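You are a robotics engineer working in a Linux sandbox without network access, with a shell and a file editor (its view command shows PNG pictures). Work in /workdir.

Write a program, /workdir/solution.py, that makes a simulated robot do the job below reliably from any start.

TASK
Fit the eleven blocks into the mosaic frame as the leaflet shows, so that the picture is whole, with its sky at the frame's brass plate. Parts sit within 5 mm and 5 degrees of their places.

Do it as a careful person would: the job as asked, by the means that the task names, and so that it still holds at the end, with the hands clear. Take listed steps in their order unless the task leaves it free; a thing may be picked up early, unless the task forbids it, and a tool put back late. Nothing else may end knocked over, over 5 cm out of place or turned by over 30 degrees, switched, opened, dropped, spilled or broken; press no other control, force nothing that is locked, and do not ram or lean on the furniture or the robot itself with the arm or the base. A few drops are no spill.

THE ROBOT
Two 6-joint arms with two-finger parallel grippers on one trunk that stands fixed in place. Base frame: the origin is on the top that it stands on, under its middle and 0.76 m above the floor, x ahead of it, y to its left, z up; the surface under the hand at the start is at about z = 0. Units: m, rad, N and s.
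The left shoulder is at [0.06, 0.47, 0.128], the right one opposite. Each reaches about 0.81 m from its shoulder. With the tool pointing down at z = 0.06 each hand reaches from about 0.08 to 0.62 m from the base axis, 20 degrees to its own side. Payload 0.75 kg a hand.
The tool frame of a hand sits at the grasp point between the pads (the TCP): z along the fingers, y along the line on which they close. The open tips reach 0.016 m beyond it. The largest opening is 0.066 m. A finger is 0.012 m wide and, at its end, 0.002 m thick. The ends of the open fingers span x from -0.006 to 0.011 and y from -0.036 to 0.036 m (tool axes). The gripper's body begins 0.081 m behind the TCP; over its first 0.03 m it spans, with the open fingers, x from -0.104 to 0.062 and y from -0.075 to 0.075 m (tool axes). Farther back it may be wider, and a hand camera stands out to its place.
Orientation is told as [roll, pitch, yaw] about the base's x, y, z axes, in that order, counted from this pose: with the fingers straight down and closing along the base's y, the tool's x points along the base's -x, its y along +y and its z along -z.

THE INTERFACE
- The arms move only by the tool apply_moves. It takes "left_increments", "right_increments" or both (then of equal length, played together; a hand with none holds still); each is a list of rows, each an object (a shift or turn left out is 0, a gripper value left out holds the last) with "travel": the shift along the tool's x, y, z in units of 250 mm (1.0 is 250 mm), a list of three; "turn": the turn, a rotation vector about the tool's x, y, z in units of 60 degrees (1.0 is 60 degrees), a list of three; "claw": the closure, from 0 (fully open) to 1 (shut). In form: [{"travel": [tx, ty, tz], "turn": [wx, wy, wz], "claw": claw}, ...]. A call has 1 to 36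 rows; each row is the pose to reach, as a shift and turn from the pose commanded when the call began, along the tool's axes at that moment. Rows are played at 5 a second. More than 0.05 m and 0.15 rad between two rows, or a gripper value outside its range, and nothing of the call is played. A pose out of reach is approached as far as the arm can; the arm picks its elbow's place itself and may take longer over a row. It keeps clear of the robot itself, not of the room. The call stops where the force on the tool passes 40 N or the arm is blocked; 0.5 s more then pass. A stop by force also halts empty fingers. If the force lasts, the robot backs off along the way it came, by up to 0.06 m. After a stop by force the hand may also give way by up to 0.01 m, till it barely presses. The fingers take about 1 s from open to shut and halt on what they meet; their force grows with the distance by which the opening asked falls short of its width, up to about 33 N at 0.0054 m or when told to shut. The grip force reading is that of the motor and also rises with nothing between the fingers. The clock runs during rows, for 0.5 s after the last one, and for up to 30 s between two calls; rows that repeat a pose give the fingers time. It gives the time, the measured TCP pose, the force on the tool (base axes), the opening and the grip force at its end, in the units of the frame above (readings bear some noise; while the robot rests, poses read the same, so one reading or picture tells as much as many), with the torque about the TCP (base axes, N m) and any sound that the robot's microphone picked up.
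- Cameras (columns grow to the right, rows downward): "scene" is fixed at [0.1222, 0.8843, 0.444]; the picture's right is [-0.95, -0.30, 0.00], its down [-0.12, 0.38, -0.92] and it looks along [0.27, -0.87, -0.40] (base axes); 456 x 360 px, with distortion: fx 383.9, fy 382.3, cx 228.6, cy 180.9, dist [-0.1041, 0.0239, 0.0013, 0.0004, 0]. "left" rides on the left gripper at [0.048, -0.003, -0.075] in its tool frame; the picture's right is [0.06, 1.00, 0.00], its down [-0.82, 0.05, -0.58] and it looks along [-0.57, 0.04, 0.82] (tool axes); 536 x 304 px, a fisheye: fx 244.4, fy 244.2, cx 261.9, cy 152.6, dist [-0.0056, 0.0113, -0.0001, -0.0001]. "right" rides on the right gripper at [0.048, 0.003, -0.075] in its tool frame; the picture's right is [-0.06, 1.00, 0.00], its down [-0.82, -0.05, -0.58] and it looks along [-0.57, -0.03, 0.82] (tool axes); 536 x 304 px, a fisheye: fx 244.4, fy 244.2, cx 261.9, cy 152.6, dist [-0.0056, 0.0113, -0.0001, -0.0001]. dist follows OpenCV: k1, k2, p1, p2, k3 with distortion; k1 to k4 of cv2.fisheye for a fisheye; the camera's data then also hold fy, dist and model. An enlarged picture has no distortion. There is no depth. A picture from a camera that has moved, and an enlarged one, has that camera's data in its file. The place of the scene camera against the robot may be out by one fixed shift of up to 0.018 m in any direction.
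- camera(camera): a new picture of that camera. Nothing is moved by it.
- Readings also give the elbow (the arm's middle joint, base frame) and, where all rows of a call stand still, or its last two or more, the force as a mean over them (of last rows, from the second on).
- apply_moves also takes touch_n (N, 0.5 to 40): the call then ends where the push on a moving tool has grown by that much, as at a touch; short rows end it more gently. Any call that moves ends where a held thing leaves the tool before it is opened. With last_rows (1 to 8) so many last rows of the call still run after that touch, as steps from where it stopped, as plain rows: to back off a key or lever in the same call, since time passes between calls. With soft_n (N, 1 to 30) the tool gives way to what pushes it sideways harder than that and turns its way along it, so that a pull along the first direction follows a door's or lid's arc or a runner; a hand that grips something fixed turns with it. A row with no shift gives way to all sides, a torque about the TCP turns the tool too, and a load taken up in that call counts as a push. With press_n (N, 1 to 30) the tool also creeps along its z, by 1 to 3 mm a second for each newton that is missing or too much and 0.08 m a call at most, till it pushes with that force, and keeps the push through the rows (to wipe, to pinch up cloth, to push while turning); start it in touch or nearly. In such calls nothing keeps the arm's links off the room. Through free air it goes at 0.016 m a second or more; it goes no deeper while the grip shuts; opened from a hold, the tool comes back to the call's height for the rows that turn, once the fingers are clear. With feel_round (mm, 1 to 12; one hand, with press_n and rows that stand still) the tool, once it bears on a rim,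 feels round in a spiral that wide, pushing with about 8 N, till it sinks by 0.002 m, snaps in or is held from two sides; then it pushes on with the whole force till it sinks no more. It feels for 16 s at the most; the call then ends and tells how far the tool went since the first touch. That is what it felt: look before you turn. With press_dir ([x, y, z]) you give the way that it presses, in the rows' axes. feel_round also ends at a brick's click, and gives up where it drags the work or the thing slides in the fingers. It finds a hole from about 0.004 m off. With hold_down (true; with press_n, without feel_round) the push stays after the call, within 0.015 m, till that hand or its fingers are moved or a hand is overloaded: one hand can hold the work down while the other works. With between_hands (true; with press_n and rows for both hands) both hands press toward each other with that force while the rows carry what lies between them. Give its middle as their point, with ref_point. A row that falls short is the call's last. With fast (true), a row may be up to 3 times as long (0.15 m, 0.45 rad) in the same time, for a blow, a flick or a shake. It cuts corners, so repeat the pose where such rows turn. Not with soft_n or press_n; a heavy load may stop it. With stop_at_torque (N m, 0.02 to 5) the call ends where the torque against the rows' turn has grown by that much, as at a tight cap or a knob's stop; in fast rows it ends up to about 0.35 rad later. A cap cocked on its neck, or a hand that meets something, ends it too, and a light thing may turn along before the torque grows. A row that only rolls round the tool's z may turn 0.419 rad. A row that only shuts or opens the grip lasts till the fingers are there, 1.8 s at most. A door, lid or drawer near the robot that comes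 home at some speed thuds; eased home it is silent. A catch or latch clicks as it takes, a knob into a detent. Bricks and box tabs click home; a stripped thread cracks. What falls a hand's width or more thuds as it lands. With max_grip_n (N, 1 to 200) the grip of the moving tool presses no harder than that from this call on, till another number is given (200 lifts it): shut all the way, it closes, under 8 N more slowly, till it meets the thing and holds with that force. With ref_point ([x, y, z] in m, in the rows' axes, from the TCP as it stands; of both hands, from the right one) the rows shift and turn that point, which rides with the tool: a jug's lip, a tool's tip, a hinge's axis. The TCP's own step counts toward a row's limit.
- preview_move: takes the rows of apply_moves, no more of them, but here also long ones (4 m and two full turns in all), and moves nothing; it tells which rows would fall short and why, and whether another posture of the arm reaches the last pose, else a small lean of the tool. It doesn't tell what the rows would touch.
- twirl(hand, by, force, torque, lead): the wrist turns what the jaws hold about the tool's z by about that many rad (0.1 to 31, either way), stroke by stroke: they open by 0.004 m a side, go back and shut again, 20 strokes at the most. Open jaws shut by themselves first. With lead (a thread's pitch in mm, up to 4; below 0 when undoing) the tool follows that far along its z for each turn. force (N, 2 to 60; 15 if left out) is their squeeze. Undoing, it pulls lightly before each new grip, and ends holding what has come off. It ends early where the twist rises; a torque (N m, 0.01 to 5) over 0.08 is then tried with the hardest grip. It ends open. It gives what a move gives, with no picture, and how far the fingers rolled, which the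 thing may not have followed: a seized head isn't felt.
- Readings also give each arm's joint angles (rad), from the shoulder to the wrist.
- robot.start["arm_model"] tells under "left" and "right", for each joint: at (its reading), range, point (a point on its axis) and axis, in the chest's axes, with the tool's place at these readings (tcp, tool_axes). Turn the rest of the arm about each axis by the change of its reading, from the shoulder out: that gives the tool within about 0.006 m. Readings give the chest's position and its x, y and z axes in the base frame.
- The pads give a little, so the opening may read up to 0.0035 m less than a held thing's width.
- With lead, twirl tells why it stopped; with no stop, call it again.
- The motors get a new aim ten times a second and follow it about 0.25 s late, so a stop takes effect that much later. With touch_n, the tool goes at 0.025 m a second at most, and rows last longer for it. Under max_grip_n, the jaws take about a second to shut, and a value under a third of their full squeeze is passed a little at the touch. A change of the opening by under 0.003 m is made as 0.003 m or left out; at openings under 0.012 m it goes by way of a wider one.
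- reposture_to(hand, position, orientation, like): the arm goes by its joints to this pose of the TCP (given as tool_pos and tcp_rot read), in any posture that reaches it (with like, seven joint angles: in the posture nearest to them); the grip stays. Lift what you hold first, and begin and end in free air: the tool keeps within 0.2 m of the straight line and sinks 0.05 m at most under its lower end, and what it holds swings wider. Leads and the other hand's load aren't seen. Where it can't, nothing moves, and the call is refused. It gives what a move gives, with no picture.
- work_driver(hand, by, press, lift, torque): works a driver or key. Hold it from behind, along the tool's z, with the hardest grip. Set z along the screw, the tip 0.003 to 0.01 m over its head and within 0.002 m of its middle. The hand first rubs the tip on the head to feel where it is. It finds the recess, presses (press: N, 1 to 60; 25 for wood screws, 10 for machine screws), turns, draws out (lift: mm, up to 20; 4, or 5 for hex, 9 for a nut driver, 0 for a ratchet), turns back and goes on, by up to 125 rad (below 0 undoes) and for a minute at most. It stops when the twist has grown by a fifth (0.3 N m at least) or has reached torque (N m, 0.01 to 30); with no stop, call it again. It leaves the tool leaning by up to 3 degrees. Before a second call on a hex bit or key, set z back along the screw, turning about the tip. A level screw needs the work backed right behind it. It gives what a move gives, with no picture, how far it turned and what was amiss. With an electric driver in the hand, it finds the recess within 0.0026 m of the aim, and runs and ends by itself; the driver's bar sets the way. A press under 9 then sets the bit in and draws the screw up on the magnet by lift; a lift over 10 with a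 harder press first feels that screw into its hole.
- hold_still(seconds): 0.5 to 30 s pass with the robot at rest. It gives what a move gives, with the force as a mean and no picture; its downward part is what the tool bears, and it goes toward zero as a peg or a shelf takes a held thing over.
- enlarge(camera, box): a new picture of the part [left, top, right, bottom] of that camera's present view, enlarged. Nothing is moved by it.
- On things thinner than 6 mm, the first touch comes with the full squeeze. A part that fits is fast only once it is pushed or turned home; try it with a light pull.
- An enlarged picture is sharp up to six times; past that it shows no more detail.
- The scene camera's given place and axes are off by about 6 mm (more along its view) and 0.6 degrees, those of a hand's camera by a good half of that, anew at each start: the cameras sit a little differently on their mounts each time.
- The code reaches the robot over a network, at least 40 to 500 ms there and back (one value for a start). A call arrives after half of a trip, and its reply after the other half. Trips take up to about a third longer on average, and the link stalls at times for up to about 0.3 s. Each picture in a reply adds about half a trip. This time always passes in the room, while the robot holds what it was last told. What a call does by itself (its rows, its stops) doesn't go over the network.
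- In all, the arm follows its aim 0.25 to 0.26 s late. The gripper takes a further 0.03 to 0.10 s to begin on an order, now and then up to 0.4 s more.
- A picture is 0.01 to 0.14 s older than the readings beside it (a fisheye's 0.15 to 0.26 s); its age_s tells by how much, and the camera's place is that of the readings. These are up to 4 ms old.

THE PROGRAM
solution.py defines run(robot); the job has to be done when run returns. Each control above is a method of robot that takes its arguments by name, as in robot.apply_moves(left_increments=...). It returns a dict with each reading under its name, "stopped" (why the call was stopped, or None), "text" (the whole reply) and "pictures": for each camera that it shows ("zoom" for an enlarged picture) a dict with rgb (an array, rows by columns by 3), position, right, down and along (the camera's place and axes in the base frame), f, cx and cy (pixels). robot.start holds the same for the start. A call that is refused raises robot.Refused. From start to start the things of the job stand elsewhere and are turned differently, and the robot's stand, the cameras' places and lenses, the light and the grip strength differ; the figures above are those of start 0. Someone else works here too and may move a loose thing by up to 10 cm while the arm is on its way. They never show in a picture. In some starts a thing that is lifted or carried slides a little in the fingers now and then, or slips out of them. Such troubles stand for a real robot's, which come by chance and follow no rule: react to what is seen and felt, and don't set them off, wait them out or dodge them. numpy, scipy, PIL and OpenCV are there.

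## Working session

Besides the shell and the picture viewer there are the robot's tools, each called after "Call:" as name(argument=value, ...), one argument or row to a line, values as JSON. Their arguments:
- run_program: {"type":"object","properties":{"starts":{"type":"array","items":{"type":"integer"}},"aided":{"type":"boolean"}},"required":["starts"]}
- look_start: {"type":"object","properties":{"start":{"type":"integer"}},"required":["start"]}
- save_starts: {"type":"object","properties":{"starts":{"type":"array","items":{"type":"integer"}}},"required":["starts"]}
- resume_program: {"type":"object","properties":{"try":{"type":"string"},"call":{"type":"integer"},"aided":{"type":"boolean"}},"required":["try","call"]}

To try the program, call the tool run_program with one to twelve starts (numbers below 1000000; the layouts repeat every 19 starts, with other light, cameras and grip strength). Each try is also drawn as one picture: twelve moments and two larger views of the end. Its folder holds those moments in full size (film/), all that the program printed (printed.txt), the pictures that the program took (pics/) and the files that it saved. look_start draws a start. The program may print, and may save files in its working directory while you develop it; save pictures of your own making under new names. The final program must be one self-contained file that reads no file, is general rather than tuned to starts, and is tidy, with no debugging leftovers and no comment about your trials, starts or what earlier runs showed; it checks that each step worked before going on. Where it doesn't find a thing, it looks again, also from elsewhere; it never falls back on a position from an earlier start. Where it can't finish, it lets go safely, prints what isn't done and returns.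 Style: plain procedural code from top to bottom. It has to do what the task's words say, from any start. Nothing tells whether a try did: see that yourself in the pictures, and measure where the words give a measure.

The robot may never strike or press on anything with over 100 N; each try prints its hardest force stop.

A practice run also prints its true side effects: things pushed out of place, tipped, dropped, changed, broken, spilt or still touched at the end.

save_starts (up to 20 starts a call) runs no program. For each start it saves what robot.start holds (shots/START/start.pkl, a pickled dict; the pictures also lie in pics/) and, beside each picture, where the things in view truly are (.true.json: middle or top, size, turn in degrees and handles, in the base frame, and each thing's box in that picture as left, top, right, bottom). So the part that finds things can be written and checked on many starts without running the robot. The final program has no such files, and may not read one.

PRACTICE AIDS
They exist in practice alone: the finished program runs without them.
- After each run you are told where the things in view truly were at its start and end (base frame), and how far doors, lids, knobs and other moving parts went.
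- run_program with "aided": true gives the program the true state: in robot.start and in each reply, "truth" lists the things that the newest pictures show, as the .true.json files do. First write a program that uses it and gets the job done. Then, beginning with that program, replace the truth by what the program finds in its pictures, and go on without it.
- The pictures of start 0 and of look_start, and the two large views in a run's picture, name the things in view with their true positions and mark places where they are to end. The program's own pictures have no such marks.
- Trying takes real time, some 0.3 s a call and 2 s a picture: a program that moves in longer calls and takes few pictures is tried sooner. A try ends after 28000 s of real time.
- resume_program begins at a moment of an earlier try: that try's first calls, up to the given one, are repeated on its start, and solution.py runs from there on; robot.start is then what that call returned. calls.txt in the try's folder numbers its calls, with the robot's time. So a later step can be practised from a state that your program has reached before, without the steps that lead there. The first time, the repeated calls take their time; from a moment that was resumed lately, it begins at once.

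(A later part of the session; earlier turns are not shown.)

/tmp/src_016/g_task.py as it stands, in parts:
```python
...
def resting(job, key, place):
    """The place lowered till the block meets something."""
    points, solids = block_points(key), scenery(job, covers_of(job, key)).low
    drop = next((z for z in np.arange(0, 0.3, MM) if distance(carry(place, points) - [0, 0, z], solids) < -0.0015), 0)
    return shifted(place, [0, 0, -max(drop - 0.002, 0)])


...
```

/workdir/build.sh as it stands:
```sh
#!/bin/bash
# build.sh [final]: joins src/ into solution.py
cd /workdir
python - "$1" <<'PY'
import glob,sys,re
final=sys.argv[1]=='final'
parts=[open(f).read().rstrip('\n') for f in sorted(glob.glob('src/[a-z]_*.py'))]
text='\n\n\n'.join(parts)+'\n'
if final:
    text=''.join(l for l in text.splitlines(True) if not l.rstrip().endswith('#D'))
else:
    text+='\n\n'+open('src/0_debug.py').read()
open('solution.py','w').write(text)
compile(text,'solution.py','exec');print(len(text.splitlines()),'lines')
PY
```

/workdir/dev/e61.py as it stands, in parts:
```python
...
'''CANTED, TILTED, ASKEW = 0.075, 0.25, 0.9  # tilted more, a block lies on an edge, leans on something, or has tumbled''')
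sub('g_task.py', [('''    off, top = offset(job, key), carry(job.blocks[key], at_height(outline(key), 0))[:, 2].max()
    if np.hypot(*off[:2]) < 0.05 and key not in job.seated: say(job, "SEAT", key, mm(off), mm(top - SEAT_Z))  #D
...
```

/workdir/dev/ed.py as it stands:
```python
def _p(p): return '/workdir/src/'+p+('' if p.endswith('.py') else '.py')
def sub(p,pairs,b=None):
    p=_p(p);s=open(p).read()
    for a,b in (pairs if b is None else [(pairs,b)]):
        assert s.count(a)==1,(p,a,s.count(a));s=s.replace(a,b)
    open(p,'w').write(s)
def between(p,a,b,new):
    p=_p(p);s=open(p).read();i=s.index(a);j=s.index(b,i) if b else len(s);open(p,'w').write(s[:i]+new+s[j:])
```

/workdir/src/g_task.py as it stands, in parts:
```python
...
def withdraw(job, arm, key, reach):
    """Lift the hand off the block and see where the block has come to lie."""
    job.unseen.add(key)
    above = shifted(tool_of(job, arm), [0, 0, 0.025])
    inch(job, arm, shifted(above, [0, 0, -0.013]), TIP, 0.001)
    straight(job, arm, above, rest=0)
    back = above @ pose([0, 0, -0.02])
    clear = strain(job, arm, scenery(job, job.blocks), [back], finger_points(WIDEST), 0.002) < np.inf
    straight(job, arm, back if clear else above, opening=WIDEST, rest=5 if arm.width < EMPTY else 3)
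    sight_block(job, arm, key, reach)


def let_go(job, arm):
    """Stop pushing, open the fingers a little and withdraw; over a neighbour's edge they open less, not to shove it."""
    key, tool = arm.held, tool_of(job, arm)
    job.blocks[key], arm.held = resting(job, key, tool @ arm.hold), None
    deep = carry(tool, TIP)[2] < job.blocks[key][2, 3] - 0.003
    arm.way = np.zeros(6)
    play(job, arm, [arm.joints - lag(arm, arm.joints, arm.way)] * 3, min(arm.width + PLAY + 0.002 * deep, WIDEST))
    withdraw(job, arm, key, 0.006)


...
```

```bash
cd /workdir/dev; python3 - <<'E'
from ed import *
sub('g_task.py',[('''come to lie."""
    job.unseen.add(key)
''','''come to lie."""
'''),('''    job.blocks[key], arm.held = resting(job, key, tool @ arm.hold), None
''','''    job.blocks[key], arm.held = resting(job, key, tool @ arm.hold), None
    job.unseen.add(key)
''')])
E
cd ..; ./build.sh
```

```text
2230 lines
```

Call:
run_program(
  starts=[464,461,473,474,475,476,477,478,479,480,482,488],
  aided=true,
)

```text
start 464: the program ran to its end; ended at 662 s after 486 calls; force stops 0; side effects: none; picture: runs/051_start464/film.png
truly, at the start (base frame, m): square mosaic block middle [0.239, -0.463, 0.017], turned 147.0 degrees; short mosaic block middle [0.387, -0.437, 0.019], turned 156.0 degrees; middling mosaic block middle [0.358, -0.32, 0.019], turned 92.0 degrees; corner mosaic block middle [0.197, -0.318, 0.019], turned 139.0 degrees; hook mosaic block middle [0.242, -0.235, 0.019], turned -89.0 degrees; tee mosaic block middle [0.358, 0.135, 0.019], turned 89.0 degrees; notched mosaic block middle [0.223, 0.234, 0.019], turned 16.0 degrees; thick mosaic block middle [0.358, -0.235, 0.019], turned 91.0 degrees; long mosaic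 block middle [0.269, 0.375, 0.016], turned 84.0 degrees; zigzag mosaic block middle [0.242, 0.135, 0.019], turned -92.0 degrees; boot mosaic block middle [0.363, 0.271, 0.019], turned 124.0 degrees; mosaic leaflet middle [0.505, 0.13, 0.143], turned -90.0 degrees; drying box door middle [0.451, -0.276, 0.127], turned to 0.0 degrees (shut 0.0, open 110.0); mosaic frame middle [0.3, -0.05, 0.021], turned -90.0 degrees; mosaic work board middle [0.3, -0.05, 0.008], turned -90.0 degrees; drying box knob middle [0.444, -0.454, 0.08], turned to -35.0 degrees (shut -35.0, open 35.0)
truly, at the end (base frame, m): square mosaic block middle [0.359, 0.023, 0.031], turned -90.0 degrees; short mosaic block middle [0.359, -0.018, 0.031], turned -90.0 degrees; middling mosaic block middle [0.345, -0.047, 0.031], turned -90.0 degrees; corner mosaic block middle [0.359, -0.09, 0.031], turned -90.0 degrees; hook mosaic block middle [0.345, -0.118, 0.031], turned -90.0 degrees; tee mosaic block middle [0.29, 0.023, 0.031], turned -90.0 degrees; notched mosaic block middle [0.29, -0.005, 0.031], turned -90.0 degrees; thick mosaic block middle [0.289, -0.088, 0.031], turned -90.0 degrees; long mosaic block middle [0.234, -0.005, 0.031], turned -90.0 degrees; zigzag mosaic block middle [0.261, -0.06, 0.031], turned -90.0 degrees; boot mosaic block middle [0.261, -0.115, 0.031], turned -90.0 degrees; paint cup middle [0.37, 0.4, 0.03], turned -90.0 degrees; drying box knob middle [0.444, -0.454, 0.08], turned to -35.0 degrees (shut -35.0, open 35.0); drying box door middle [0.451, -0.276, 0.127], turned to 0.0 degrees (shut 0.0, open 110.0); glue bowl middle [0.37, 0.515, 0.021], turned -90.0 degrees; bead jar lid middle [0.52, 0.41, 0.087], turned -90.0 degrees
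truly, parts that move: drying box door turns from 0 (shut) to 110 (open) degrees: 0 at the start, 0 to 0 on the way, 0 at the end; drying box knob turns from -35 (shut) to 35 (open) degrees: -35 at the start, -35 to -35 on the way, -35 at the end
47 SETBACK the right arm was stopped: stopped in row 5 (right hand): the held thing left the tool; the commanded pose is now the measured one
321 SETBACK the notched block lies differently than was thought
The picture is whole.
486 END BcPZmkhLNTS worst 3.0 mm 1.0 deg

start 461: the program ran to its end; ended at 974 s after 645 calls; force stops 0; side effects: none; picture: runs/051_start461/film.png
truly, at the start (base frame, m): square mosaic block middle [0.218, -0.477, 0.01], turned -150.0 degrees; short mosaic block middle [0.426, -0.41, 0.017], turned 15.0 degrees; middling mosaic block middle [0.408, -0.27, 0.019], turned 92.0 degrees; corner mosaic block middle [0.127, -0.247, 0.01], turned 148.0 degrees; hook mosaic block middle [0.292, -0.185, 0.019], turned -89.0 degrees; tee mosaic block middle [0.408, 0.185, 0.019], turned 89.0 degrees; notched mosaic block middle [0.292, 0.273, 0.019], turned -88.0 degrees; thick mosaic block middle [0.408, -0.185, 0.019], turned 91.0 degrees; long mosaic block middle [0.294, 0.381, 0.019], turned -59.0 degrees; zigzag mosaic block middle [0.292, 0.185, 0.019], turned -92.0 degrees; boot mosaic block middle [0.408, 0.273, 0.019], turned 90.0 degrees; drying box door middle [0.501, -0.226, 0.127], turned to 0.0 degrees (shut 0.0, open 110.0); mosaic frame middle [0.35, 0.0, 0.021], turned -90.0 degrees; mosaic work board middle [0.35, 0.0, 0.008], turned -90.0 degrees; mosaic leaflet middle [0.555, 0.18, 0.143], turned -90.0 degrees; drying box knob middle [0.494, -0.404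, 0.08], turned to -35.0 degrees (shut -35.0, open 35.0)
truly, at the end (base frame, m): square mosaic block middle [0.408, 0.071, 0.031], turned -90.0 degrees; short mosaic block middle [0.408, 0.03, 0.031], turned -90.0 degrees; middling mosaic block middle [0.394, 0.001, 0.031], turned -90.0 degrees; corner mosaic block middle [0.408, -0.043, 0.031], turned -90.0 degrees; hook mosaic block middle [0.394, -0.07, 0.031], turned -90.0 degrees; tee mosaic block middle [0.339, 0.07, 0.031], turned -90.0 degrees; notched mosaic block middle [0.338, 0.043, 0.031], turned -90.0 degrees; thick mosaic block middle [0.338, -0.04, 0.031], turned -90.0 degrees; long mosaic block middle [0.283, 0.043, 0.031], turned -90.0 degrees; zigzag mosaic block middle [0.31, -0.012, 0.031], turned -91.0 degrees; boot mosaic block middle [0.31, -0.068, 0.031], turned -91.0 degrees; paint cup middle [0.42, 0.45, 0.03], turned -90.0 degrees; drying box plug middle [0.42, -0.598, 0.16], turned 180.0 degrees; drying box knob middle [0.494, -0.404, 0.08], turned to -35.0 degrees (shut -35.0, open 35.0); drying box door middle [0.501, -0.226, 0.127], turned to 0.0 degrees (shut 0.0, open 110.0); glue bowl middle [0.42, 0.565, 0.021], turned -90.0 degrees
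truly, parts that move: drying box door turns from 0 (shut) to 110 (open) degrees: 0 at the start, 0 to 0 on the way, 0 at the end; drying box knob turns from -35 (shut) to 35 (open) degrees: -35 at the start, -35 to -35 on the way, -35 at the end
94 SETBACK the short block lies differently than was thought
131 SETBACK the right arm was stopped: stopped in row 5 (right hand): the held thing left the tool; the commanded pose is now the measured one
The picture is whole.
645 END kBcPZmhLNTS worst 2.2 mm 0.9 deg

start 473: the program ran to its end; ended at 754 s after 461 calls; force stops 0; side effects: none; picture: runs/051_start473/film.png
truly, at the start (base frame, m): square mosaic block middle [0.264, -0.494, 0.019], turned 157.0 degrees; short mosaic block middle [0.431, -0.397, 0.019], turned -55.0 degrees; middling mosaic block middle [0.372, -0.373, 0.019], turned 179.0 degrees; corner mosaic block middle [0.215, -0.382, 0.017], turned -140.0 degrees; hook mosaic block middle [0.292, -0.285, 0.019], turned -89.0 degrees; tee mosaic block middle [0.408, 0.085, 0.019], turned 89.0 degrees; notched mosaic block middle [0.28, 0.163, 0.019], turned 101.0 degrees; thick mosaic block middle [0.408, -0.285, 0.019], turned 91.0 degrees; long mosaic block middle [0.281, 0.276, 0.019], turned 84.0 degrees; zigzag mosaic block middle [0.292, 0.085, 0.019], turned -92.0 degrees; boot mosaic block middle [0.408, 0.173, 0.019], turned 90.0 degrees; drying box door middle [0.501, -0.326, 0.127], turned to 0.0 degrees (shut 0.0, open 110.0); mosaic frame middle [0.35, -0.1, 0.021], turned -90.0 degrees; mosaic work board middle [0.35, -0.1, 0.008], turned -90.0 degrees; mosaic leaflet middle [0.555, 0.08, 0.143], turned -90.0 degrees; drying box knob middle [0.494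, -0.504, 0.08], turned to -35.0 degrees (shut -35.0, open 35.0)
truly, at the end (base frame, m): square mosaic block middle [0.409, -0.027, 0.031], turned -90.0 degrees; short mosaic block middle [0.409, -0.068, 0.031], turned -90.0 degrees; middling mosaic block middle [0.395, -0.095, 0.031], turned -90.0 degrees; corner mosaic block middle [0.409, -0.139, 0.031], turned -89.0 degrees; hook mosaic block middle [0.395, -0.168, 0.031], turned -90.0 degrees; tee mosaic block middle [0.34, -0.027, 0.031], turned -90.0 degrees; notched mosaic block middle [0.34, -0.054, 0.031], turned -90.0 degrees; thick mosaic block middle [0.34, -0.137, 0.031], turned -89.0 degrees; long mosaic block middle [0.283, -0.055, 0.031], turned -90.0 degrees; zigzag mosaic block middle [0.312, -0.11, 0.031], turned -89.0 degrees; boot mosaic block middle [0.312, -0.165, 0.031], turned -90.0 degrees; drying box door middle [0.501, -0.326, 0.127], turned to 0.0 degrees (shut 0.0, open 110.0); paint cup middle [0.42, 0.35, 0.03], turned -90.0 degrees; glue bowl middle [0.42, 0.465, 0.021], turned -90.0 degrees; drying box knob middle [0.494, -0.504, 0.08], turned to -35.0 degrees (shut -35.0, open 35.0); bead jar lid middle [0.57, 0.36, 0.087], turned -90.0 degrees
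truly, parts that move: drying box door turns from 0 (shut) to 110 (open) degrees: 0 at the start, 0 to 0 on the way, 0 at the end; drying box knob turns from -35 (shut) to 35 (open) degrees: -35 at the start, -35 to -35 on the way, -35 at the end
The picture is whole.
461 END kBcPZmhLNST worst 5.3 mm 0.7 deg

start 474: the program ran to its end; ended at 750 s after 524 calls; force stops 0; side effects: none; picture: runs/051_start474/film.png
truly, at the start (base frame, m): square mosaic block middle [0.274, -0.57, 0.01], turned 35.0 degrees; short mosaic block middle [0.42, -0.487, 0.019], turned -115.0 degrees; middling mosaic block middle [0.408, -0.37, 0.019], turned 92.0 degrees; corner mosaic block middle [0.213, -0.447, 0.015], turned -83.0 degrees; hook mosaic block middle [0.292, -0.285, 0.019], turned -89.0 degrees; tee mosaic block middle [0.408, 0.085, 0.019], turned 89.0 degrees; notched mosaic block middle [0.292, 0.173, 0.019], turned -88.0 degrees; thick mosaic block middle [0.408, -0.285, 0.019], turned 91.0 degrees; long mosaic block middle [0.343, 0.256, 0.019], turned -174.0 degrees; zigzag mosaic block middle [0.292, 0.085, 0.019], turned -92.0 degrees; boot mosaic block middle [0.408, 0.173, 0.019], turned 90.0 degrees; drying box door middle [0.501, -0.326, 0.127], turned to 0.0 degrees (shut 0.0, open 110.0); mosaic leaflet middle [0.555, 0.08, 0.143], turned -90.0 degrees; mosaic frame middle [0.35, -0.1, 0.021], turned -90.0 degrees; mosaic work board middle [0.35, -0.1, 0.008], turned -90.0 degrees; drying box knob middle [0.494, -0.504, 0.08], turned to -35.0 degrees (shut -35.0, open 35.0)
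truly, at the end (base frame, m): square mosaic block middle [0.413, -0.022, 0.031], turned -90.0 degrees; short mosaic block middle [0.413, -0.064, 0.031], turned -90.0 degrees; middling mosaic block middle [0.399, -0.092, 0.031], turned -90.0 degrees; corner mosaic block middle [0.413, -0.134, 0.031], turned -89.0 degrees; hook mosaic block middle [0.399, -0.164, 0.031], turned -90.0 degrees; tee mosaic block middle [0.344, -0.023, 0.031], turned -90.0 degrees; notched mosaic block middle [0.344, -0.05, 0.031], turned -90.0 degrees; thick mosaic block middle [0.344, -0.133, 0.031], turned -90.0 degrees; long mosaic block middle [0.288, -0.051, 0.031], turned -90.0 degrees; zigzag mosaic block middle [0.316, -0.106, 0.031], turned -89.0 degrees; boot mosaic block middle [0.315, -0.161, 0.031], turned -90.0 degrees; drying box door middle [0.501, -0.326, 0.127], turned to 0.0 degrees (shut 0.0, open 110.0); paint cup middle [0.42, 0.35, 0.03], turned -90.0 degrees; glue bowl middle [0.42, 0.465, 0.021], turned -90.0 degrees; drying box knob middle [0.494, -0.504, 0.08], turned to -35.0 degrees (shut -35.0, open 35.0); bead jar lid middle [0.57, 0.36, 0.087], turned -90.0 degrees
truly, parts that move: drying box door turns from 0 (shut) to 110 (open) degrees: 0 at the start, 0 to 0 on the way, 0 at the end; drying box knob turns from -35 (shut) to 35 (open) degrees: -35 at the start, -35 to -35 on the way, -35 at the end
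69 SETBACK the short block lies differently than was thought
267 SETBACK the right arm was stopped: stopped in row 5 (right hand): the held thing left the tool; the commanded pose is now the measured one
470 SETBACK the right arm was stopped: stopped in row 6 (right hand): the held thing left the tool; the commanded pose is now the measured one
The picture is whole.
524 END kBcPZmhLNST worst 2.3 mm 0.9 deg

start 475: the program ran to its end; ended at 889 s after 535 calls; force stops 0; side effects: none; picture: runs/051_start475/film.png
truly, at the start (base frame, m): square mosaic block middle [0.257, -0.454, 0.01], turned -144.0 degrees; short mosaic block middle [0.407, -0.367, 0.019], turned -175.0 degrees; middling mosaic block middle [0.408, -0.27, 0.019], turned 92.0 degrees; corner mosaic block middle [0.209, -0.289, 0.015], turned -18.0 degrees; hook mosaic block middle [0.311, -0.197, 0.019], turned -89.0 degrees; tee mosaic block middle [0.408, 0.185, 0.019], turned 89.0 degrees; notched mosaic block middle [0.292, 0.273, 0.019], turned -88.0 degrees; thick mosaic block middle [0.408, -0.185, 0.019], turned 91.0 degrees; long mosaic block middle [0.303, 0.411, 0.018], turned 78.0 degrees; zigzag mosaic block middle [0.292, 0.185, 0.019], turned -92.0 degrees; boot mosaic block middle [0.408, 0.273, 0.019], turned 90.0 degrees; drying box door middle [0.501, -0.226, 0.127], turned to 0.0 degrees (shut 0.0, open 110.0); mosaic frame middle [0.35, 0.0, 0.021], turned -90.0 degrees; mosaic work board middle [0.35, 0.0, 0.008], turned -90.0 degrees; mosaic leaflet middle [0.555, 0.18, 0.143], turned -90.0 degrees; drying box knob middle [0.494, -0.404, 0.08], turned to -35.0 degrees (shut -35.0, open 35.0)
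truly, at the end (base frame, m): square mosaic block middle [0.408, 0.072, 0.031], turned -90.0 degrees; short mosaic block middle [0.408, 0.031, 0.031], turned -90.0 degrees; middling mosaic block middle [0.394, 0.002, 0.031], turned -90.0 degrees; corner mosaic block middle [0.408, -0.041, 0.031], turned -90.0 degrees; hook mosaic block middle [0.394, -0.069, 0.031], turned -90.0 degrees; tee mosaic block middle [0.339, 0.071, 0.031], turned -90.0 degrees; notched mosaic block middle [0.339, 0.044, 0.031], turned -90.0 degrees; thick mosaic block middle [0.339, -0.039, 0.031], turned -90.0 degrees; long mosaic block middle [0.283, 0.044, 0.031], turned -90.0 degrees; zigzag mosaic block middle [0.31, -0.011, 0.031], turned -90.0 degrees; boot mosaic block middle [0.31, -0.067, 0.031], turned -90.0 degrees; paint cup middle [0.42, 0.45, 0.03], turned -90.0 degrees; drying box plug middle [0.42, -0.598, 0.16], turned 180.0 degrees; drying box knob middle [0.494, -0.404, 0.08], turned to -35.0 degrees (shut -35.0, open 35.0); drying box door middle [0.501, -0.226, 0.127], turned to 0.0 degrees (shut 0.0, open 110.0); glue bowl middle [0.42, 0.565, 0.021], turned -90.0 degrees
truly, parts that move: drying box door turns from 0 (shut) to 110 (open) degrees: 0 at the start, 0 to 0 on the way, 0 at the end; drying box knob turns from -35 (shut) to 35 (open) degrees: -35 at the start, -35 to -35 on the way, -35 at the end
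402 SETBACK the zigzag block is not where it was
The picture is whole.
535 END kBcPZmhLNTS worst 1.8 mm 0.4 deg

start 476: the program ran to its end; ended at 934 s after 541 calls; force stops 0; side effects: none; picture: runs/051_start476/film.png
truly, at the start (base frame, m): square mosaic block middle [0.279, -0.428, 0.015], turned 165.0 degrees; short mosaic block middle [0.365, -0.362, 0.019], turned -102.0 degrees; middling mosaic block middle [0.479, -0.317, 0.015], turned 0.0 degrees; corner mosaic block middle [0.267, -0.269, 0.019], turned -126.0 degrees; hook mosaic block middle [0.292, -0.185, 0.019], turned -89.0 degrees; tee mosaic block middle [0.419, 0.17, 0.019], turned 95.0 degrees; notched mosaic block middle [0.275, 0.28, 0.019], turned -67.0 degrees; thick mosaic block middle [0.431, -0.208, 0.019], turned 72.0 degrees; long mosaic block middle [0.269, 0.395, 0.019], turned 45.0 degrees; zigzag mosaic block middle [0.275, 0.176, 0.019], turned -65.0 degrees; boot mosaic block middle [0.408, 0.273, 0.019], turned 90.0 degrees; drying box door middle [0.501, -0.226, 0.127], turned to -0.0 degrees (shut 0.0, open 110.0); mosaic frame middle [0.35, 0.0, 0.021], turned -90.0 degrees; mosaic leaflet middle [0.555, 0.18, 0.143], turned -90.0 degrees; mosaic work board middle [0.35, 0.0, 0.008], turned -90.0 degrees; drying box knob middle [0.494, -0.404, 0.08], turned to -35.0 degrees (shut -35.0, open 35.0)
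truly, at the end (base frame, m): square mosaic block middle [0.407, 0.072, 0.031], turned -90.0 degrees; short mosaic block middle [0.407, 0.031, 0.031], turned -90.0 degrees; middling mosaic block middle [0.393, 0.002, 0.031], turned -91.0 degrees; corner mosaic block middle [0.407, -0.042, 0.031], turned -90.0 degrees; hook mosaic block middle [0.393, -0.069, 0.031], turned -90.0 degrees; tee mosaic block middle [0.338, 0.072, 0.031], turned -90.0 degrees; notched mosaic block middle [0.338, 0.045, 0.031], turned -90.0 degrees; thick mosaic block middle [0.338, -0.039, 0.031], turned -90.0 degrees; long mosaic block middle [0.282, 0.045, 0.031], turned -90.0 degrees; zigzag mosaic block middle [0.309, -0.011, 0.031], turned -90.0 degrees; boot mosaic block middle [0.31, -0.066, 0.031], turned -90.0 degrees; paint cup middle [0.42, 0.45, 0.03], turned -90.0 degrees; drying box plug middle [0.42, -0.598, 0.16], turned 180.0 degrees; drying box knob middle [0.494, -0.404, 0.08], turned to -35.0 degrees (shut -35.0, open 35.0); drying box door middle [0.501, -0.226, 0.127], turned to -0.0 degrees (shut 0.0, open 110.0); glue bowl middle [0.42, 0.565, 0.021], turned -90.0 degrees
truly, parts that move: drying box door turns from 0 (shut) to 110 (open) degrees: -0 at the start, -0 to -0 on the way, -0 at the end; drying box knob turns from -35 (shut) to 35 (open) degrees: -35 at the start, -35 to -35 on the way, -35 at the end
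The picture is whole.
541 END kBcPZmhLNTS worst 2.0 mm 1.5 deg

start 477: the program ran to its end; ended at 833 s after 540 calls; force stops 0; side effects: none; picture: runs/051_start477/film.png
truly, at the start (base frame, m): square mosaic block middle [0.289, -0.426, 0.019], turned -66.0 degrees; short mosaic block middle [0.409, -0.42, 0.019], turned 73.0 degrees; middling mosaic block middle [0.398, -0.349, 0.019], turned 65.0 degrees; corner mosaic block middle [0.21, -0.325, 0.016], turned -163.0 degrees; hook mosaic block middle [0.295, -0.208, 0.019], turned 93.0 degrees; tee mosaic block middle [0.408, 0.135, 0.019], turned 89.0 degrees; notched mosaic block middle [0.292, 0.223, 0.019], turned -88.0 degrees; thick mosaic block middle [0.408, -0.235, 0.019], turned 91.0 degrees; long mosaic block middle [0.315, 0.3, 0.019], turned 1.0 degrees; zigzag mosaic block middle [0.292, 0.135, 0.019], turned -92.0 degrees; boot mosaic block middle [0.408, 0.223, 0.019], turned 90.0 degrees; drying box door middle [0.501, -0.276, 0.127], turned to 0.0 degrees (shut 0.0, open 110.0); mosaic leaflet middle [0.555, 0.13, 0.143], turned -90.0 degrees; mosaic frame middle [0.35, -0.05, 0.021], turned -90.0 degrees; mosaic work board middle [0.35, -0.05, 0.008], turned -90.0 degrees; paint cup middle [0.42, 0.4, 0.03], turned -90.0 degrees
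truly, at the end (base frame, m): square mosaic block middle [0.408, 0.021, 0.031], turned -90.0 degrees; short mosaic block middle [0.408, -0.02, 0.031], turned -90.0 degrees; middling mosaic block middle [0.393, -0.05, 0.031], turned -91.0 degrees; corner mosaic block middle [0.407, -0.092, 0.031], turned -90.0 degrees; hook mosaic block middle [0.393, -0.12, 0.031], turned -90.0 degrees; tee mosaic block middle [0.338, 0.021, 0.031], turned -90.0 degrees; notched mosaic block middle [0.338, -0.007, 0.031], turned -90.0 degrees; thick mosaic block middle [0.338, -0.09, 0.031], turned -91.0 degrees; long mosaic block middle [0.283, -0.006, 0.031], turned -90.0 degrees; zigzag mosaic block middle [0.31, -0.062, 0.031], turned -90.0 degrees; boot mosaic block middle [0.31, -0.117, 0.031], turned -91.0 degrees; paint cup middle [0.42, 0.4, 0.03], turned -90.0 degrees; drying box knob middle [0.494, -0.454, 0.08], turned to -35.0 degrees (shut -35.0, open 35.0); drying box door middle [0.501, -0.276, 0.127], turned to 0.0 degrees (shut 0.0, open 110.0); glue bowl middle [0.42, 0.515, 0.021], turned -90.0 degrees; drying box plug middle [0.42, -0.648, 0.16], turned 180.0 degrees
truly, parts that move: drying box door turns from 0 (shut) to 110 (open) degrees: 0 at the start, 0 to 0 on the way, 0 at the end; drying box knob turns from -35 (shut) to 35 (open) degrees: -35 at the start, -35 to -35 on the way, -35 at the end
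The picture is whole.
540 END kBcPZmhLNTS worst 1.7 mm 0.7 deg

start 478: the program ran to its end; ended at 894 s after 570 calls; force stops 0; side effects: none; picture: runs/051_start478/film.png
truly, at the start (base frame, m): square mosaic block middle [0.248, -0.389, 0.019], turned -141.0 degrees; short mosaic block middle [0.401, -0.366, 0.019], turned 142.0 degrees; middling mosaic block middle [0.408, -0.27, 0.019], turned 92.0 degrees; corner mosaic block middle [0.213, -0.285, 0.015], turned 176.0 degrees; hook mosaic block middle [0.272, -0.192, 0.019], turned 31.0 degrees; tee mosaic block middle [0.439, 0.179, 0.019], turned -1.0 degrees; notched mosaic block middle [0.292, 0.273, 0.019], turned -88.0 degrees; thick mosaic block middle [0.466, -0.178, 0.019], turned -178.0 degrees; long mosaic block middle [0.299, 0.402, 0.019], turned -30.0 degrees; zigzag mosaic block middle [0.292, 0.185, 0.019], turned -92.0 degrees; boot mosaic block middle [0.408, 0.273, 0.019], turned 90.0 degrees; mosaic leaflet middle [0.555, 0.18, 0.143], turned -90.0 degrees; drying box door middle [0.501, -0.226, 0.127], turned to -0.0 degrees (shut 0.0, open 110.0); mosaic frame middle [0.35, 0.0, 0.021], turned -90.0 degrees; mosaic work board middle [0.35, 0.0, 0.008], turned -90.0 degrees; paint cup middle [0.42, 0.45, 0.03], turned -90.0 degrees
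truly, at the end (base frame, m): square mosaic block middle [0.411, 0.075, 0.031], turned -90.0 degrees; short mosaic block middle [0.411, 0.034, 0.031], turned -90.0 degrees; middling mosaic block middle [0.397, 0.005, 0.031], turned -90.0 degrees; corner mosaic block middle [0.411, -0.038, 0.031], turned -89.0 degrees; hook mosaic block middle [0.397, -0.066, 0.031], turned -90.0 degrees; tee mosaic block middle [0.341, 0.075, 0.031], turned -90.0 degrees; notched mosaic block middle [0.341, 0.047, 0.031], turned -90.0 degrees; thick mosaic block middle [0.341, -0.036, 0.031], turned -90.0 degrees; long mosaic block middle [0.285, 0.047, 0.031], turned -91.0 degrees; zigzag mosaic block middle [0.312, -0.009, 0.031], turned -90.0 degrees; boot mosaic block middle [0.312, -0.065, 0.031], turned -89.0 degrees; paint cup middle [0.42, 0.45, 0.03], turned -90.0 degrees; drying box knob middle [0.494, -0.404, 0.08], turned to -35.0 degrees (shut -35.0, open 35.0); drying box plug middle [0.42, -0.598, 0.16], turned 180.0 degrees; drying box door middle [0.501, -0.226, 0.127], turned to -0.0 degrees (shut 0.0, open 110.0); glue bowl middle [0.42, 0.565, 0.021], turned -90.0 degrees
truly, parts that move: drying box door turns from 0 (shut) to 110 (open) degrees: -0 at the start, -0 to -0 on the way, -0 at the end; drying box knob turns from -35 (shut) to 35 (open) degrees: -35 at the start, -35 to -35 on the way, -35 at the end; press plate slides from 0 (shut) to 14 (open) mm: -0 at the start, -0 to -0 on the way, -0 at the end; drying box fan turns from 0 (shut) to 360 (open) degrees: 0 at the start, 0 to 0 on the way, 0 at the end
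50 SETBACK the thick block lies differently than was thought
The picture is whole.
570 END kBcPZmhLNTS worst 2.6 mm 1.0 deg

start 479: the program ran to its end; ended at 1164 s after 923 calls; force stops 0; side effects: none; picture: runs/051_start479/film.png
truly, at the start (base frame, m): square mosaic block middle [0.29, -0.355, 0.019], turned -178.0 degrees; short mosaic block middle [0.41, -0.353, 0.019], turned 30.0 degrees; middling mosaic block middle [0.374, -0.265, 0.019], turned -72.0 degrees; corner mosaic block middle [0.158, -0.337, 0.01], turned -121.0 degrees; hook mosaic block middle [0.25, -0.201, 0.019], turned 118.0 degrees; tee mosaic block middle [0.408, 0.185, 0.019], turned 89.0 degrees; notched mosaic block middle [0.292, 0.273, 0.019], turned -88.0 degrees; thick mosaic block middle [0.408, -0.185, 0.019], turned 91.0 degrees; long mosaic block middle [0.269, 0.375, 0.019], turned -178.0 degrees; zigzag mosaic block middle [0.273, 0.187, 0.019], turned -100.0 degrees; boot mosaic block middle [0.408, 0.273, 0.019], turned 90.0 degrees; drying box door middle [0.501, -0.226, 0.127], turned to 0.0 degrees (shut 0.0, open 110.0); mosaic frame middle [0.35, 0.0, 0.021], turned -90.0 degrees; mosaic work board middle [0.35, 0.0, 0.008], turned -90.0 degrees; mosaic leaflet middle [0.555, 0.18, 0.143], turned -90.0 degrees; drying box knob middle [0.494, -0.404, 0.08], turned to -35.0 degrees (shut -35.0, open 35.0)
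truly, at the end (base frame, m): square mosaic block middle [0.408, 0.071, 0.031], turned -90.0 degrees; short mosaic block middle [0.408, 0.03, 0.031], turned -90.0 degrees; middling mosaic block middle [0.393, -0.001, 0.031], turned -91.0 degrees; corner mosaic block middle [0.408, -0.043, 0.031], turned -90.0 degrees; hook mosaic block middle [0.394, -0.07, 0.031], turned -90.0 degrees; tee mosaic block middle [0.338, 0.071, 0.031], turned -90.0 degrees; notched mosaic block middle [0.338, 0.043, 0.031], turned -90.0 degrees; thick mosaic block middle [0.338, -0.041, 0.031], turned -91.0 degrees; long mosaic block middle [0.282, 0.042, 0.031], turned -90.0 degrees; zigzag mosaic block middle [0.31, -0.013, 0.031], turned -91.0 degrees; boot mosaic block middle [0.31, -0.069, 0.031], turned -91.0 degrees; paint cup middle [0.42, 0.45, 0.03], turned -90.0 degrees; drying box plug middle [0.42, -0.598, 0.16], turned 180.0 degrees; drying box knob middle [0.494, -0.404, 0.08], turned to -35.0 degrees (shut -35.0, open 35.0); drying box door middle [0.501, -0.226, 0.127], turned to 0.0 degrees (shut 0.0, open 110.0); glue bowl middle [0.42, 0.565, 0.021], turned -90.0 degrees
truly, parts that move: drying box door turns from 0 (shut) to 110 (open) degrees: 0 at the start, 0 to 0 on the way, 0 at the end; drying box knob turns from -35 (shut) to 35 (open) degrees: -35 at the start, -35 to -35 on the way, -35 at the end
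382 SETBACK the left arm was stopped: stopped in row 5 (left hand): the held thing left the tool; the commanded pose is now the measured one
412 SETBACK the notched block caught on a neighbour
The picture is whole.
923 END kBcPZmhLNTS worst 1.9 mm 1.2 deg

start 480: the program ran to its end; ended at 826 s after 558 calls; force stops 0; side effects: none; picture: runs/051_start480/film.png
truly, at the start (base frame, m): square mosaic block middle [0.218, -0.477, 0.01], turned -150.0 degrees; short mosaic block middle [0.426, -0.41, 0.017], turned 15.0 degrees; middling mosaic block middle [0.408, -0.27, 0.019], turned 92.0 degrees; corner mosaic block middle [0.127, -0.247, 0.01], turned 148.0 degrees; hook mosaic block middle [0.292, -0.185, 0.019], turned -89.0 degrees; tee mosaic block middle [0.408, 0.185, 0.019], turned 89.0 degrees; notched mosaic block middle [0.292, 0.273, 0.019], turned -88.0 degrees; thick mosaic block middle [0.408, -0.185, 0.019], turned 91.0 degrees; long mosaic block middle [0.294, 0.381, 0.019], turned -59.0 degrees; zigzag mosaic block middle [0.292, 0.185, 0.019], turned -92.0 degrees; boot mosaic block middle [0.408, 0.273, 0.019], turned 90.0 degrees; drying box door middle [0.501, -0.226, 0.127], turned to 0.0 degrees (shut 0.0, open 110.0); mosaic frame middle [0.35, 0.0, 0.021], turned -90.0 degrees; mosaic work board middle [0.35, 0.0, 0.008], turned -90.0 degrees; mosaic leaflet middle [0.555, 0.18, 0.143], turned -90.0 degrees; drying box knob middle [0.494, -0.404, 0.08], turned to -35.0 degrees (shut -35.0, open 35.0)
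truly, at the end (base frame, m): square mosaic block middle [0.408, 0.073, 0.031], turned -90.0 degrees; short mosaic block middle [0.408, 0.031, 0.031], turned -90.0 degrees; middling mosaic block middle [0.394, 0.003, 0.031], turned -90.0 degrees; corner mosaic block middle [0.408, -0.04, 0.031], turned -90.0 degrees; hook mosaic block middle [0.394, -0.069, 0.031], turned -90.0 degrees; tee mosaic block middle [0.339, 0.072, 0.031], turned -90.0 degrees; notched mosaic block middle [0.339, 0.045, 0.031], turned -90.0 degrees; thick mosaic block middle [0.339, -0.038, 0.031], turned -90.0 degrees; long mosaic block middle [0.284, 0.044, 0.031], turned -90.0 degrees; zigzag mosaic block middle [0.311, -0.011, 0.031], turned -90.0 degrees; boot mosaic block middle [0.31, -0.066, 0.031], turned -90.0 degrees; paint cup middle [0.42, 0.45, 0.03], turned -90.0 degrees; drying box plug middle [0.42, -0.598, 0.16], turned -180.0 degrees; drying box knob middle [0.494, -0.404, 0.08], turned to -35.0 degrees (shut -35.0, open 35.0); drying box door middle [0.501, -0.226, 0.127], turned to 0.0 degrees (shut 0.0, open 110.0); glue bowl middle [0.42, 0.565, 0.021], turned -90.0 degrees
truly, parts that move: drying box door turns from 0 (shut) to 110 (open) degrees: 0 at the start, 0 to 0 on the way, 0 at the end; drying box knob turns from -35 (shut) to 35 (open) degrees: -35 at the start, -35 to -35 on the way, -35 at the end
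104 SETBACK the short block lies differently than was thought
165 SETBACK the middling block lies differently than was thought
244 SETBACK the left arm was stopped: stopped in row 4 (left hand): the held thing left the tool; the commanded pose is now the measured one
The picture is whole.
558 END kBcPZmhLNTS worst 2.2 mm 1.2 deg

start 482: the program ran to its end; ended at 727 s after 529 calls; force stops 0; side effects: none; picture: runs/051_start482/film.png
truly, at the start (base frame, m): square mosaic block middle [0.266, -0.366, 0.019], turned -178.0 degrees; short mosaic block middle [0.398, -0.416, 0.015], turned 60.0 degrees; middling mosaic block middle [0.467, -0.276, 0.019], turned 178.0 degrees; corner mosaic block middle [0.247, -0.271, 0.019], turned -157.0 degrees; hook mosaic block middle [0.292, -0.185, 0.019], turned -89.0 degrees; tee mosaic block middle [0.425, 0.177, 0.019], turned -170.0 degrees; notched mosaic block middle [0.292, 0.273, 0.019], turned -88.0 degrees; thick mosaic block middle [0.408, -0.185, 0.019], turned 91.0 degrees; long mosaic block middle [0.324, 0.418, 0.017], turned 83.0 degrees; zigzag mosaic block middle [0.292, 0.185, 0.019], turned -92.0 degrees; boot mosaic block middle [0.417, 0.353, 0.019], turned 72.0 degrees; mosaic frame middle [0.35, 0.0, 0.021], turned -90.0 degrees; mosaic leaflet middle [0.555, 0.18, 0.143], turned -90.0 degrees; mosaic work board middle [0.35, 0.0, 0.008], turned -90.0 degrees; drying box door middle [0.501, -0.226, 0.127], turned to 0.0 degrees (shut 0.0, open 110.0); paint cup middle [0.42, 0.45, 0.03], turned -90.0 degrees
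truly, at the end (base frame, m): square mosaic block middle [0.411, 0.077, 0.031], turned -90.0 degrees; short mosaic block middle [0.411, 0.036, 0.031], turned -90.0 degrees; middling mosaic block middle [0.397, 0.007, 0.031], turned -91.0 degrees; corner mosaic block middle [0.411, -0.036, 0.031], turned -90.0 degrees; hook mosaic block middle [0.397, -0.064, 0.031], turned -90.0 degrees; tee mosaic block middle [0.341, 0.076, 0.031], turned -90.0 degrees; notched mosaic block middle [0.341, 0.049, 0.031], turned -90.0 degrees; thick mosaic block middle [0.341, -0.034, 0.031], turned -91.0 degrees; long mosaic block middle [0.286, 0.049, 0.031], turned -90.0 degrees; zigzag mosaic block middle [0.313, -0.006, 0.031], turned -90.0 degrees; boot mosaic block middle [0.313, -0.062, 0.031], turned -90.0 degrees; paint cup middle [0.42, 0.45, 0.03], turned -90.0 degrees; drying box plug middle [0.42, -0.598, 0.16], turned 180.0 degrees; drying box knob middle [0.494, -0.404, 0.08], turned to -35.0 degrees (shut -35.0, open 35.0); drying box door middle [0.501, -0.226, 0.127], turned to 0.0 degrees (shut 0.0, open 110.0); glue bowl middle [0.42, 0.565, 0.021], turned -90.0 degrees
truly, parts that move: drying box door turns from 0 (shut) to 110 (open) degrees: 0 at the start, 0 to 0 on the way, 0 at the end; drying box knob turns from -35 (shut) to 35 (open) degrees: -35 at the start, -35 to -35 on the way, -35 at the end
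169 SETBACK the short block caught on a neighbour
484 SETBACK the boot block lies differently than was thought
The picture is whole.
529 END kBcPZmhLNTS worst 2.3 mm 1.3 deg

start 488: the program ran to its end; ended at 858 s after 545 calls; force stops 0; side effects: none; picture: runs/051_start488/film.png
truly, at the start (base frame, m): square mosaic block middle [0.28, -0.377, 0.019], turned -123.0 degrees; short mosaic block middle [0.397, -0.41, 0.017], turned 5.0 degrees; middling mosaic block middle [0.438, -0.276, 0.019], turned 4.0 degrees; corner mosaic block middle [0.135, -0.291, 0.01], turned 151.0 degrees; hook mosaic block middle [0.311, -0.205, 0.019], turned -158.0 degrees; tee mosaic block middle [0.396, 0.185, 0.019], turned -82.0 degrees; notched mosaic block middle [0.292, 0.273, 0.019], turned -88.0 degrees; thick mosaic block middle [0.408, -0.185, 0.019], turned 91.0 degrees; long mosaic block middle [0.327, 0.364, 0.019], turned -151.0 degrees; zigzag mosaic block middle [0.292, 0.185, 0.019], turned -92.0 degrees; boot mosaic block middle [0.408, 0.273, 0.019], turned 90.0 degrees; mosaic leaflet middle [0.555, 0.18, 0.143], turned -90.0 degrees; mosaic frame middle [0.35, 0.0, 0.021], turned -90.0 degrees; mosaic work board middle [0.35, 0.0, 0.008], turned -90.0 degrees; drying box door middle [0.501, -0.226, 0.127], turned to 0.0 degrees (shut 0.0, open 110.0); paint cup middle [0.42, 0.45, 0.03], turned -90.0 degrees
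truly, at the end (base frame, m): square mosaic block middle [0.409, 0.074, 0.031], turned -90.0 degrees; short mosaic block middle [0.409, 0.032, 0.031], turned -90.0 degrees; middling mosaic block middle [0.395, 0.004, 0.031], turned -91.0 degrees; corner mosaic block middle [0.409, -0.04, 0.031], turned -90.0 degrees; hook mosaic block middle [0.395, -0.068, 0.031], turned -90.0 degrees; tee mosaic block middle [0.34, 0.073, 0.031], turned -90.0 degrees; notched mosaic block middle [0.339, 0.046, 0.031], turned -90.0 degrees; thick mosaic block middle [0.339, -0.037, 0.031], turned -91.0 degrees; long mosaic block middle [0.284, 0.046, 0.031], turned -90.0 degrees; zigzag mosaic block middle [0.311, -0.009, 0.031], turned -90.0 degrees; boot mosaic block middle [0.311, -0.065, 0.031], turned -90.0 degrees; paint cup middle [0.42, 0.45, 0.03], turned -90.0 degrees; drying box plug middle [0.42, -0.598, 0.16], turned 180.0 degrees; drying box knob middle [0.494, -0.404, 0.08], turned to -35.0 degrees (shut -35.0, open 35.0); drying box door middle [0.501, -0.226, 0.127], turned to 0.0 degrees (shut 0.0, open 110.0); glue bowl middle [0.42, 0.565, 0.021], turned -90.0 degrees
truly, parts that move: drying box door turns from 0 (shut) to 110 (open) degrees: 0 at the start, 0 to 0 on the way, 0 at the end; drying box knob turns from -35 (shut) to 35 (open) degrees: -35 at the start, -35 to -35 on the way, -35 at the end
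135 SETBACK the short block lies differently than was thought
The picture is whole.
545 END kBcPZmhLNTS worst 2.2 mm 0.8 deg
```

```bash
cd /workdir; mkdir -p bak/051; cp src/* bak/051; ls runs | tail -15; wc -l src/*
```

```text
050_start467
050_start468
050_start472
051_start461
051_start464
051_start473
051_start474
051_start475
051_start476
051_start477
051_start478
051_start479
051_start480
051_start482
051_start488
    25 src/0_debug.py
   162 src/a_geometry.py
   197 src/b_models.py
   368 src/c_vision.py
   413 src/d_arm.py
   312 src/e_look.py
   317 src/f_plan.py
   426 src/g_task.py
  2220 total
```

```bash
cd /workdir; wc -l runs/051_start479/say.txt; cut -c1-200 runs/051_start479/say.txt | sed -n 1,400p | grep -n -i -E "SETBACK|END|press|slip|caught" | head -80
```

```text
1049 runs/051_start479/say.txt
364:367 517s   pressed [0.6 -0.5 0.6 -7.7 -4.0 -0.1] [7.4, -10.3, 3.3]
378:382 538s SETBACK the left arm was stopped: stopped in row 5 (left hand): the held thing left the tool; the commanded pose is now the measured one
```

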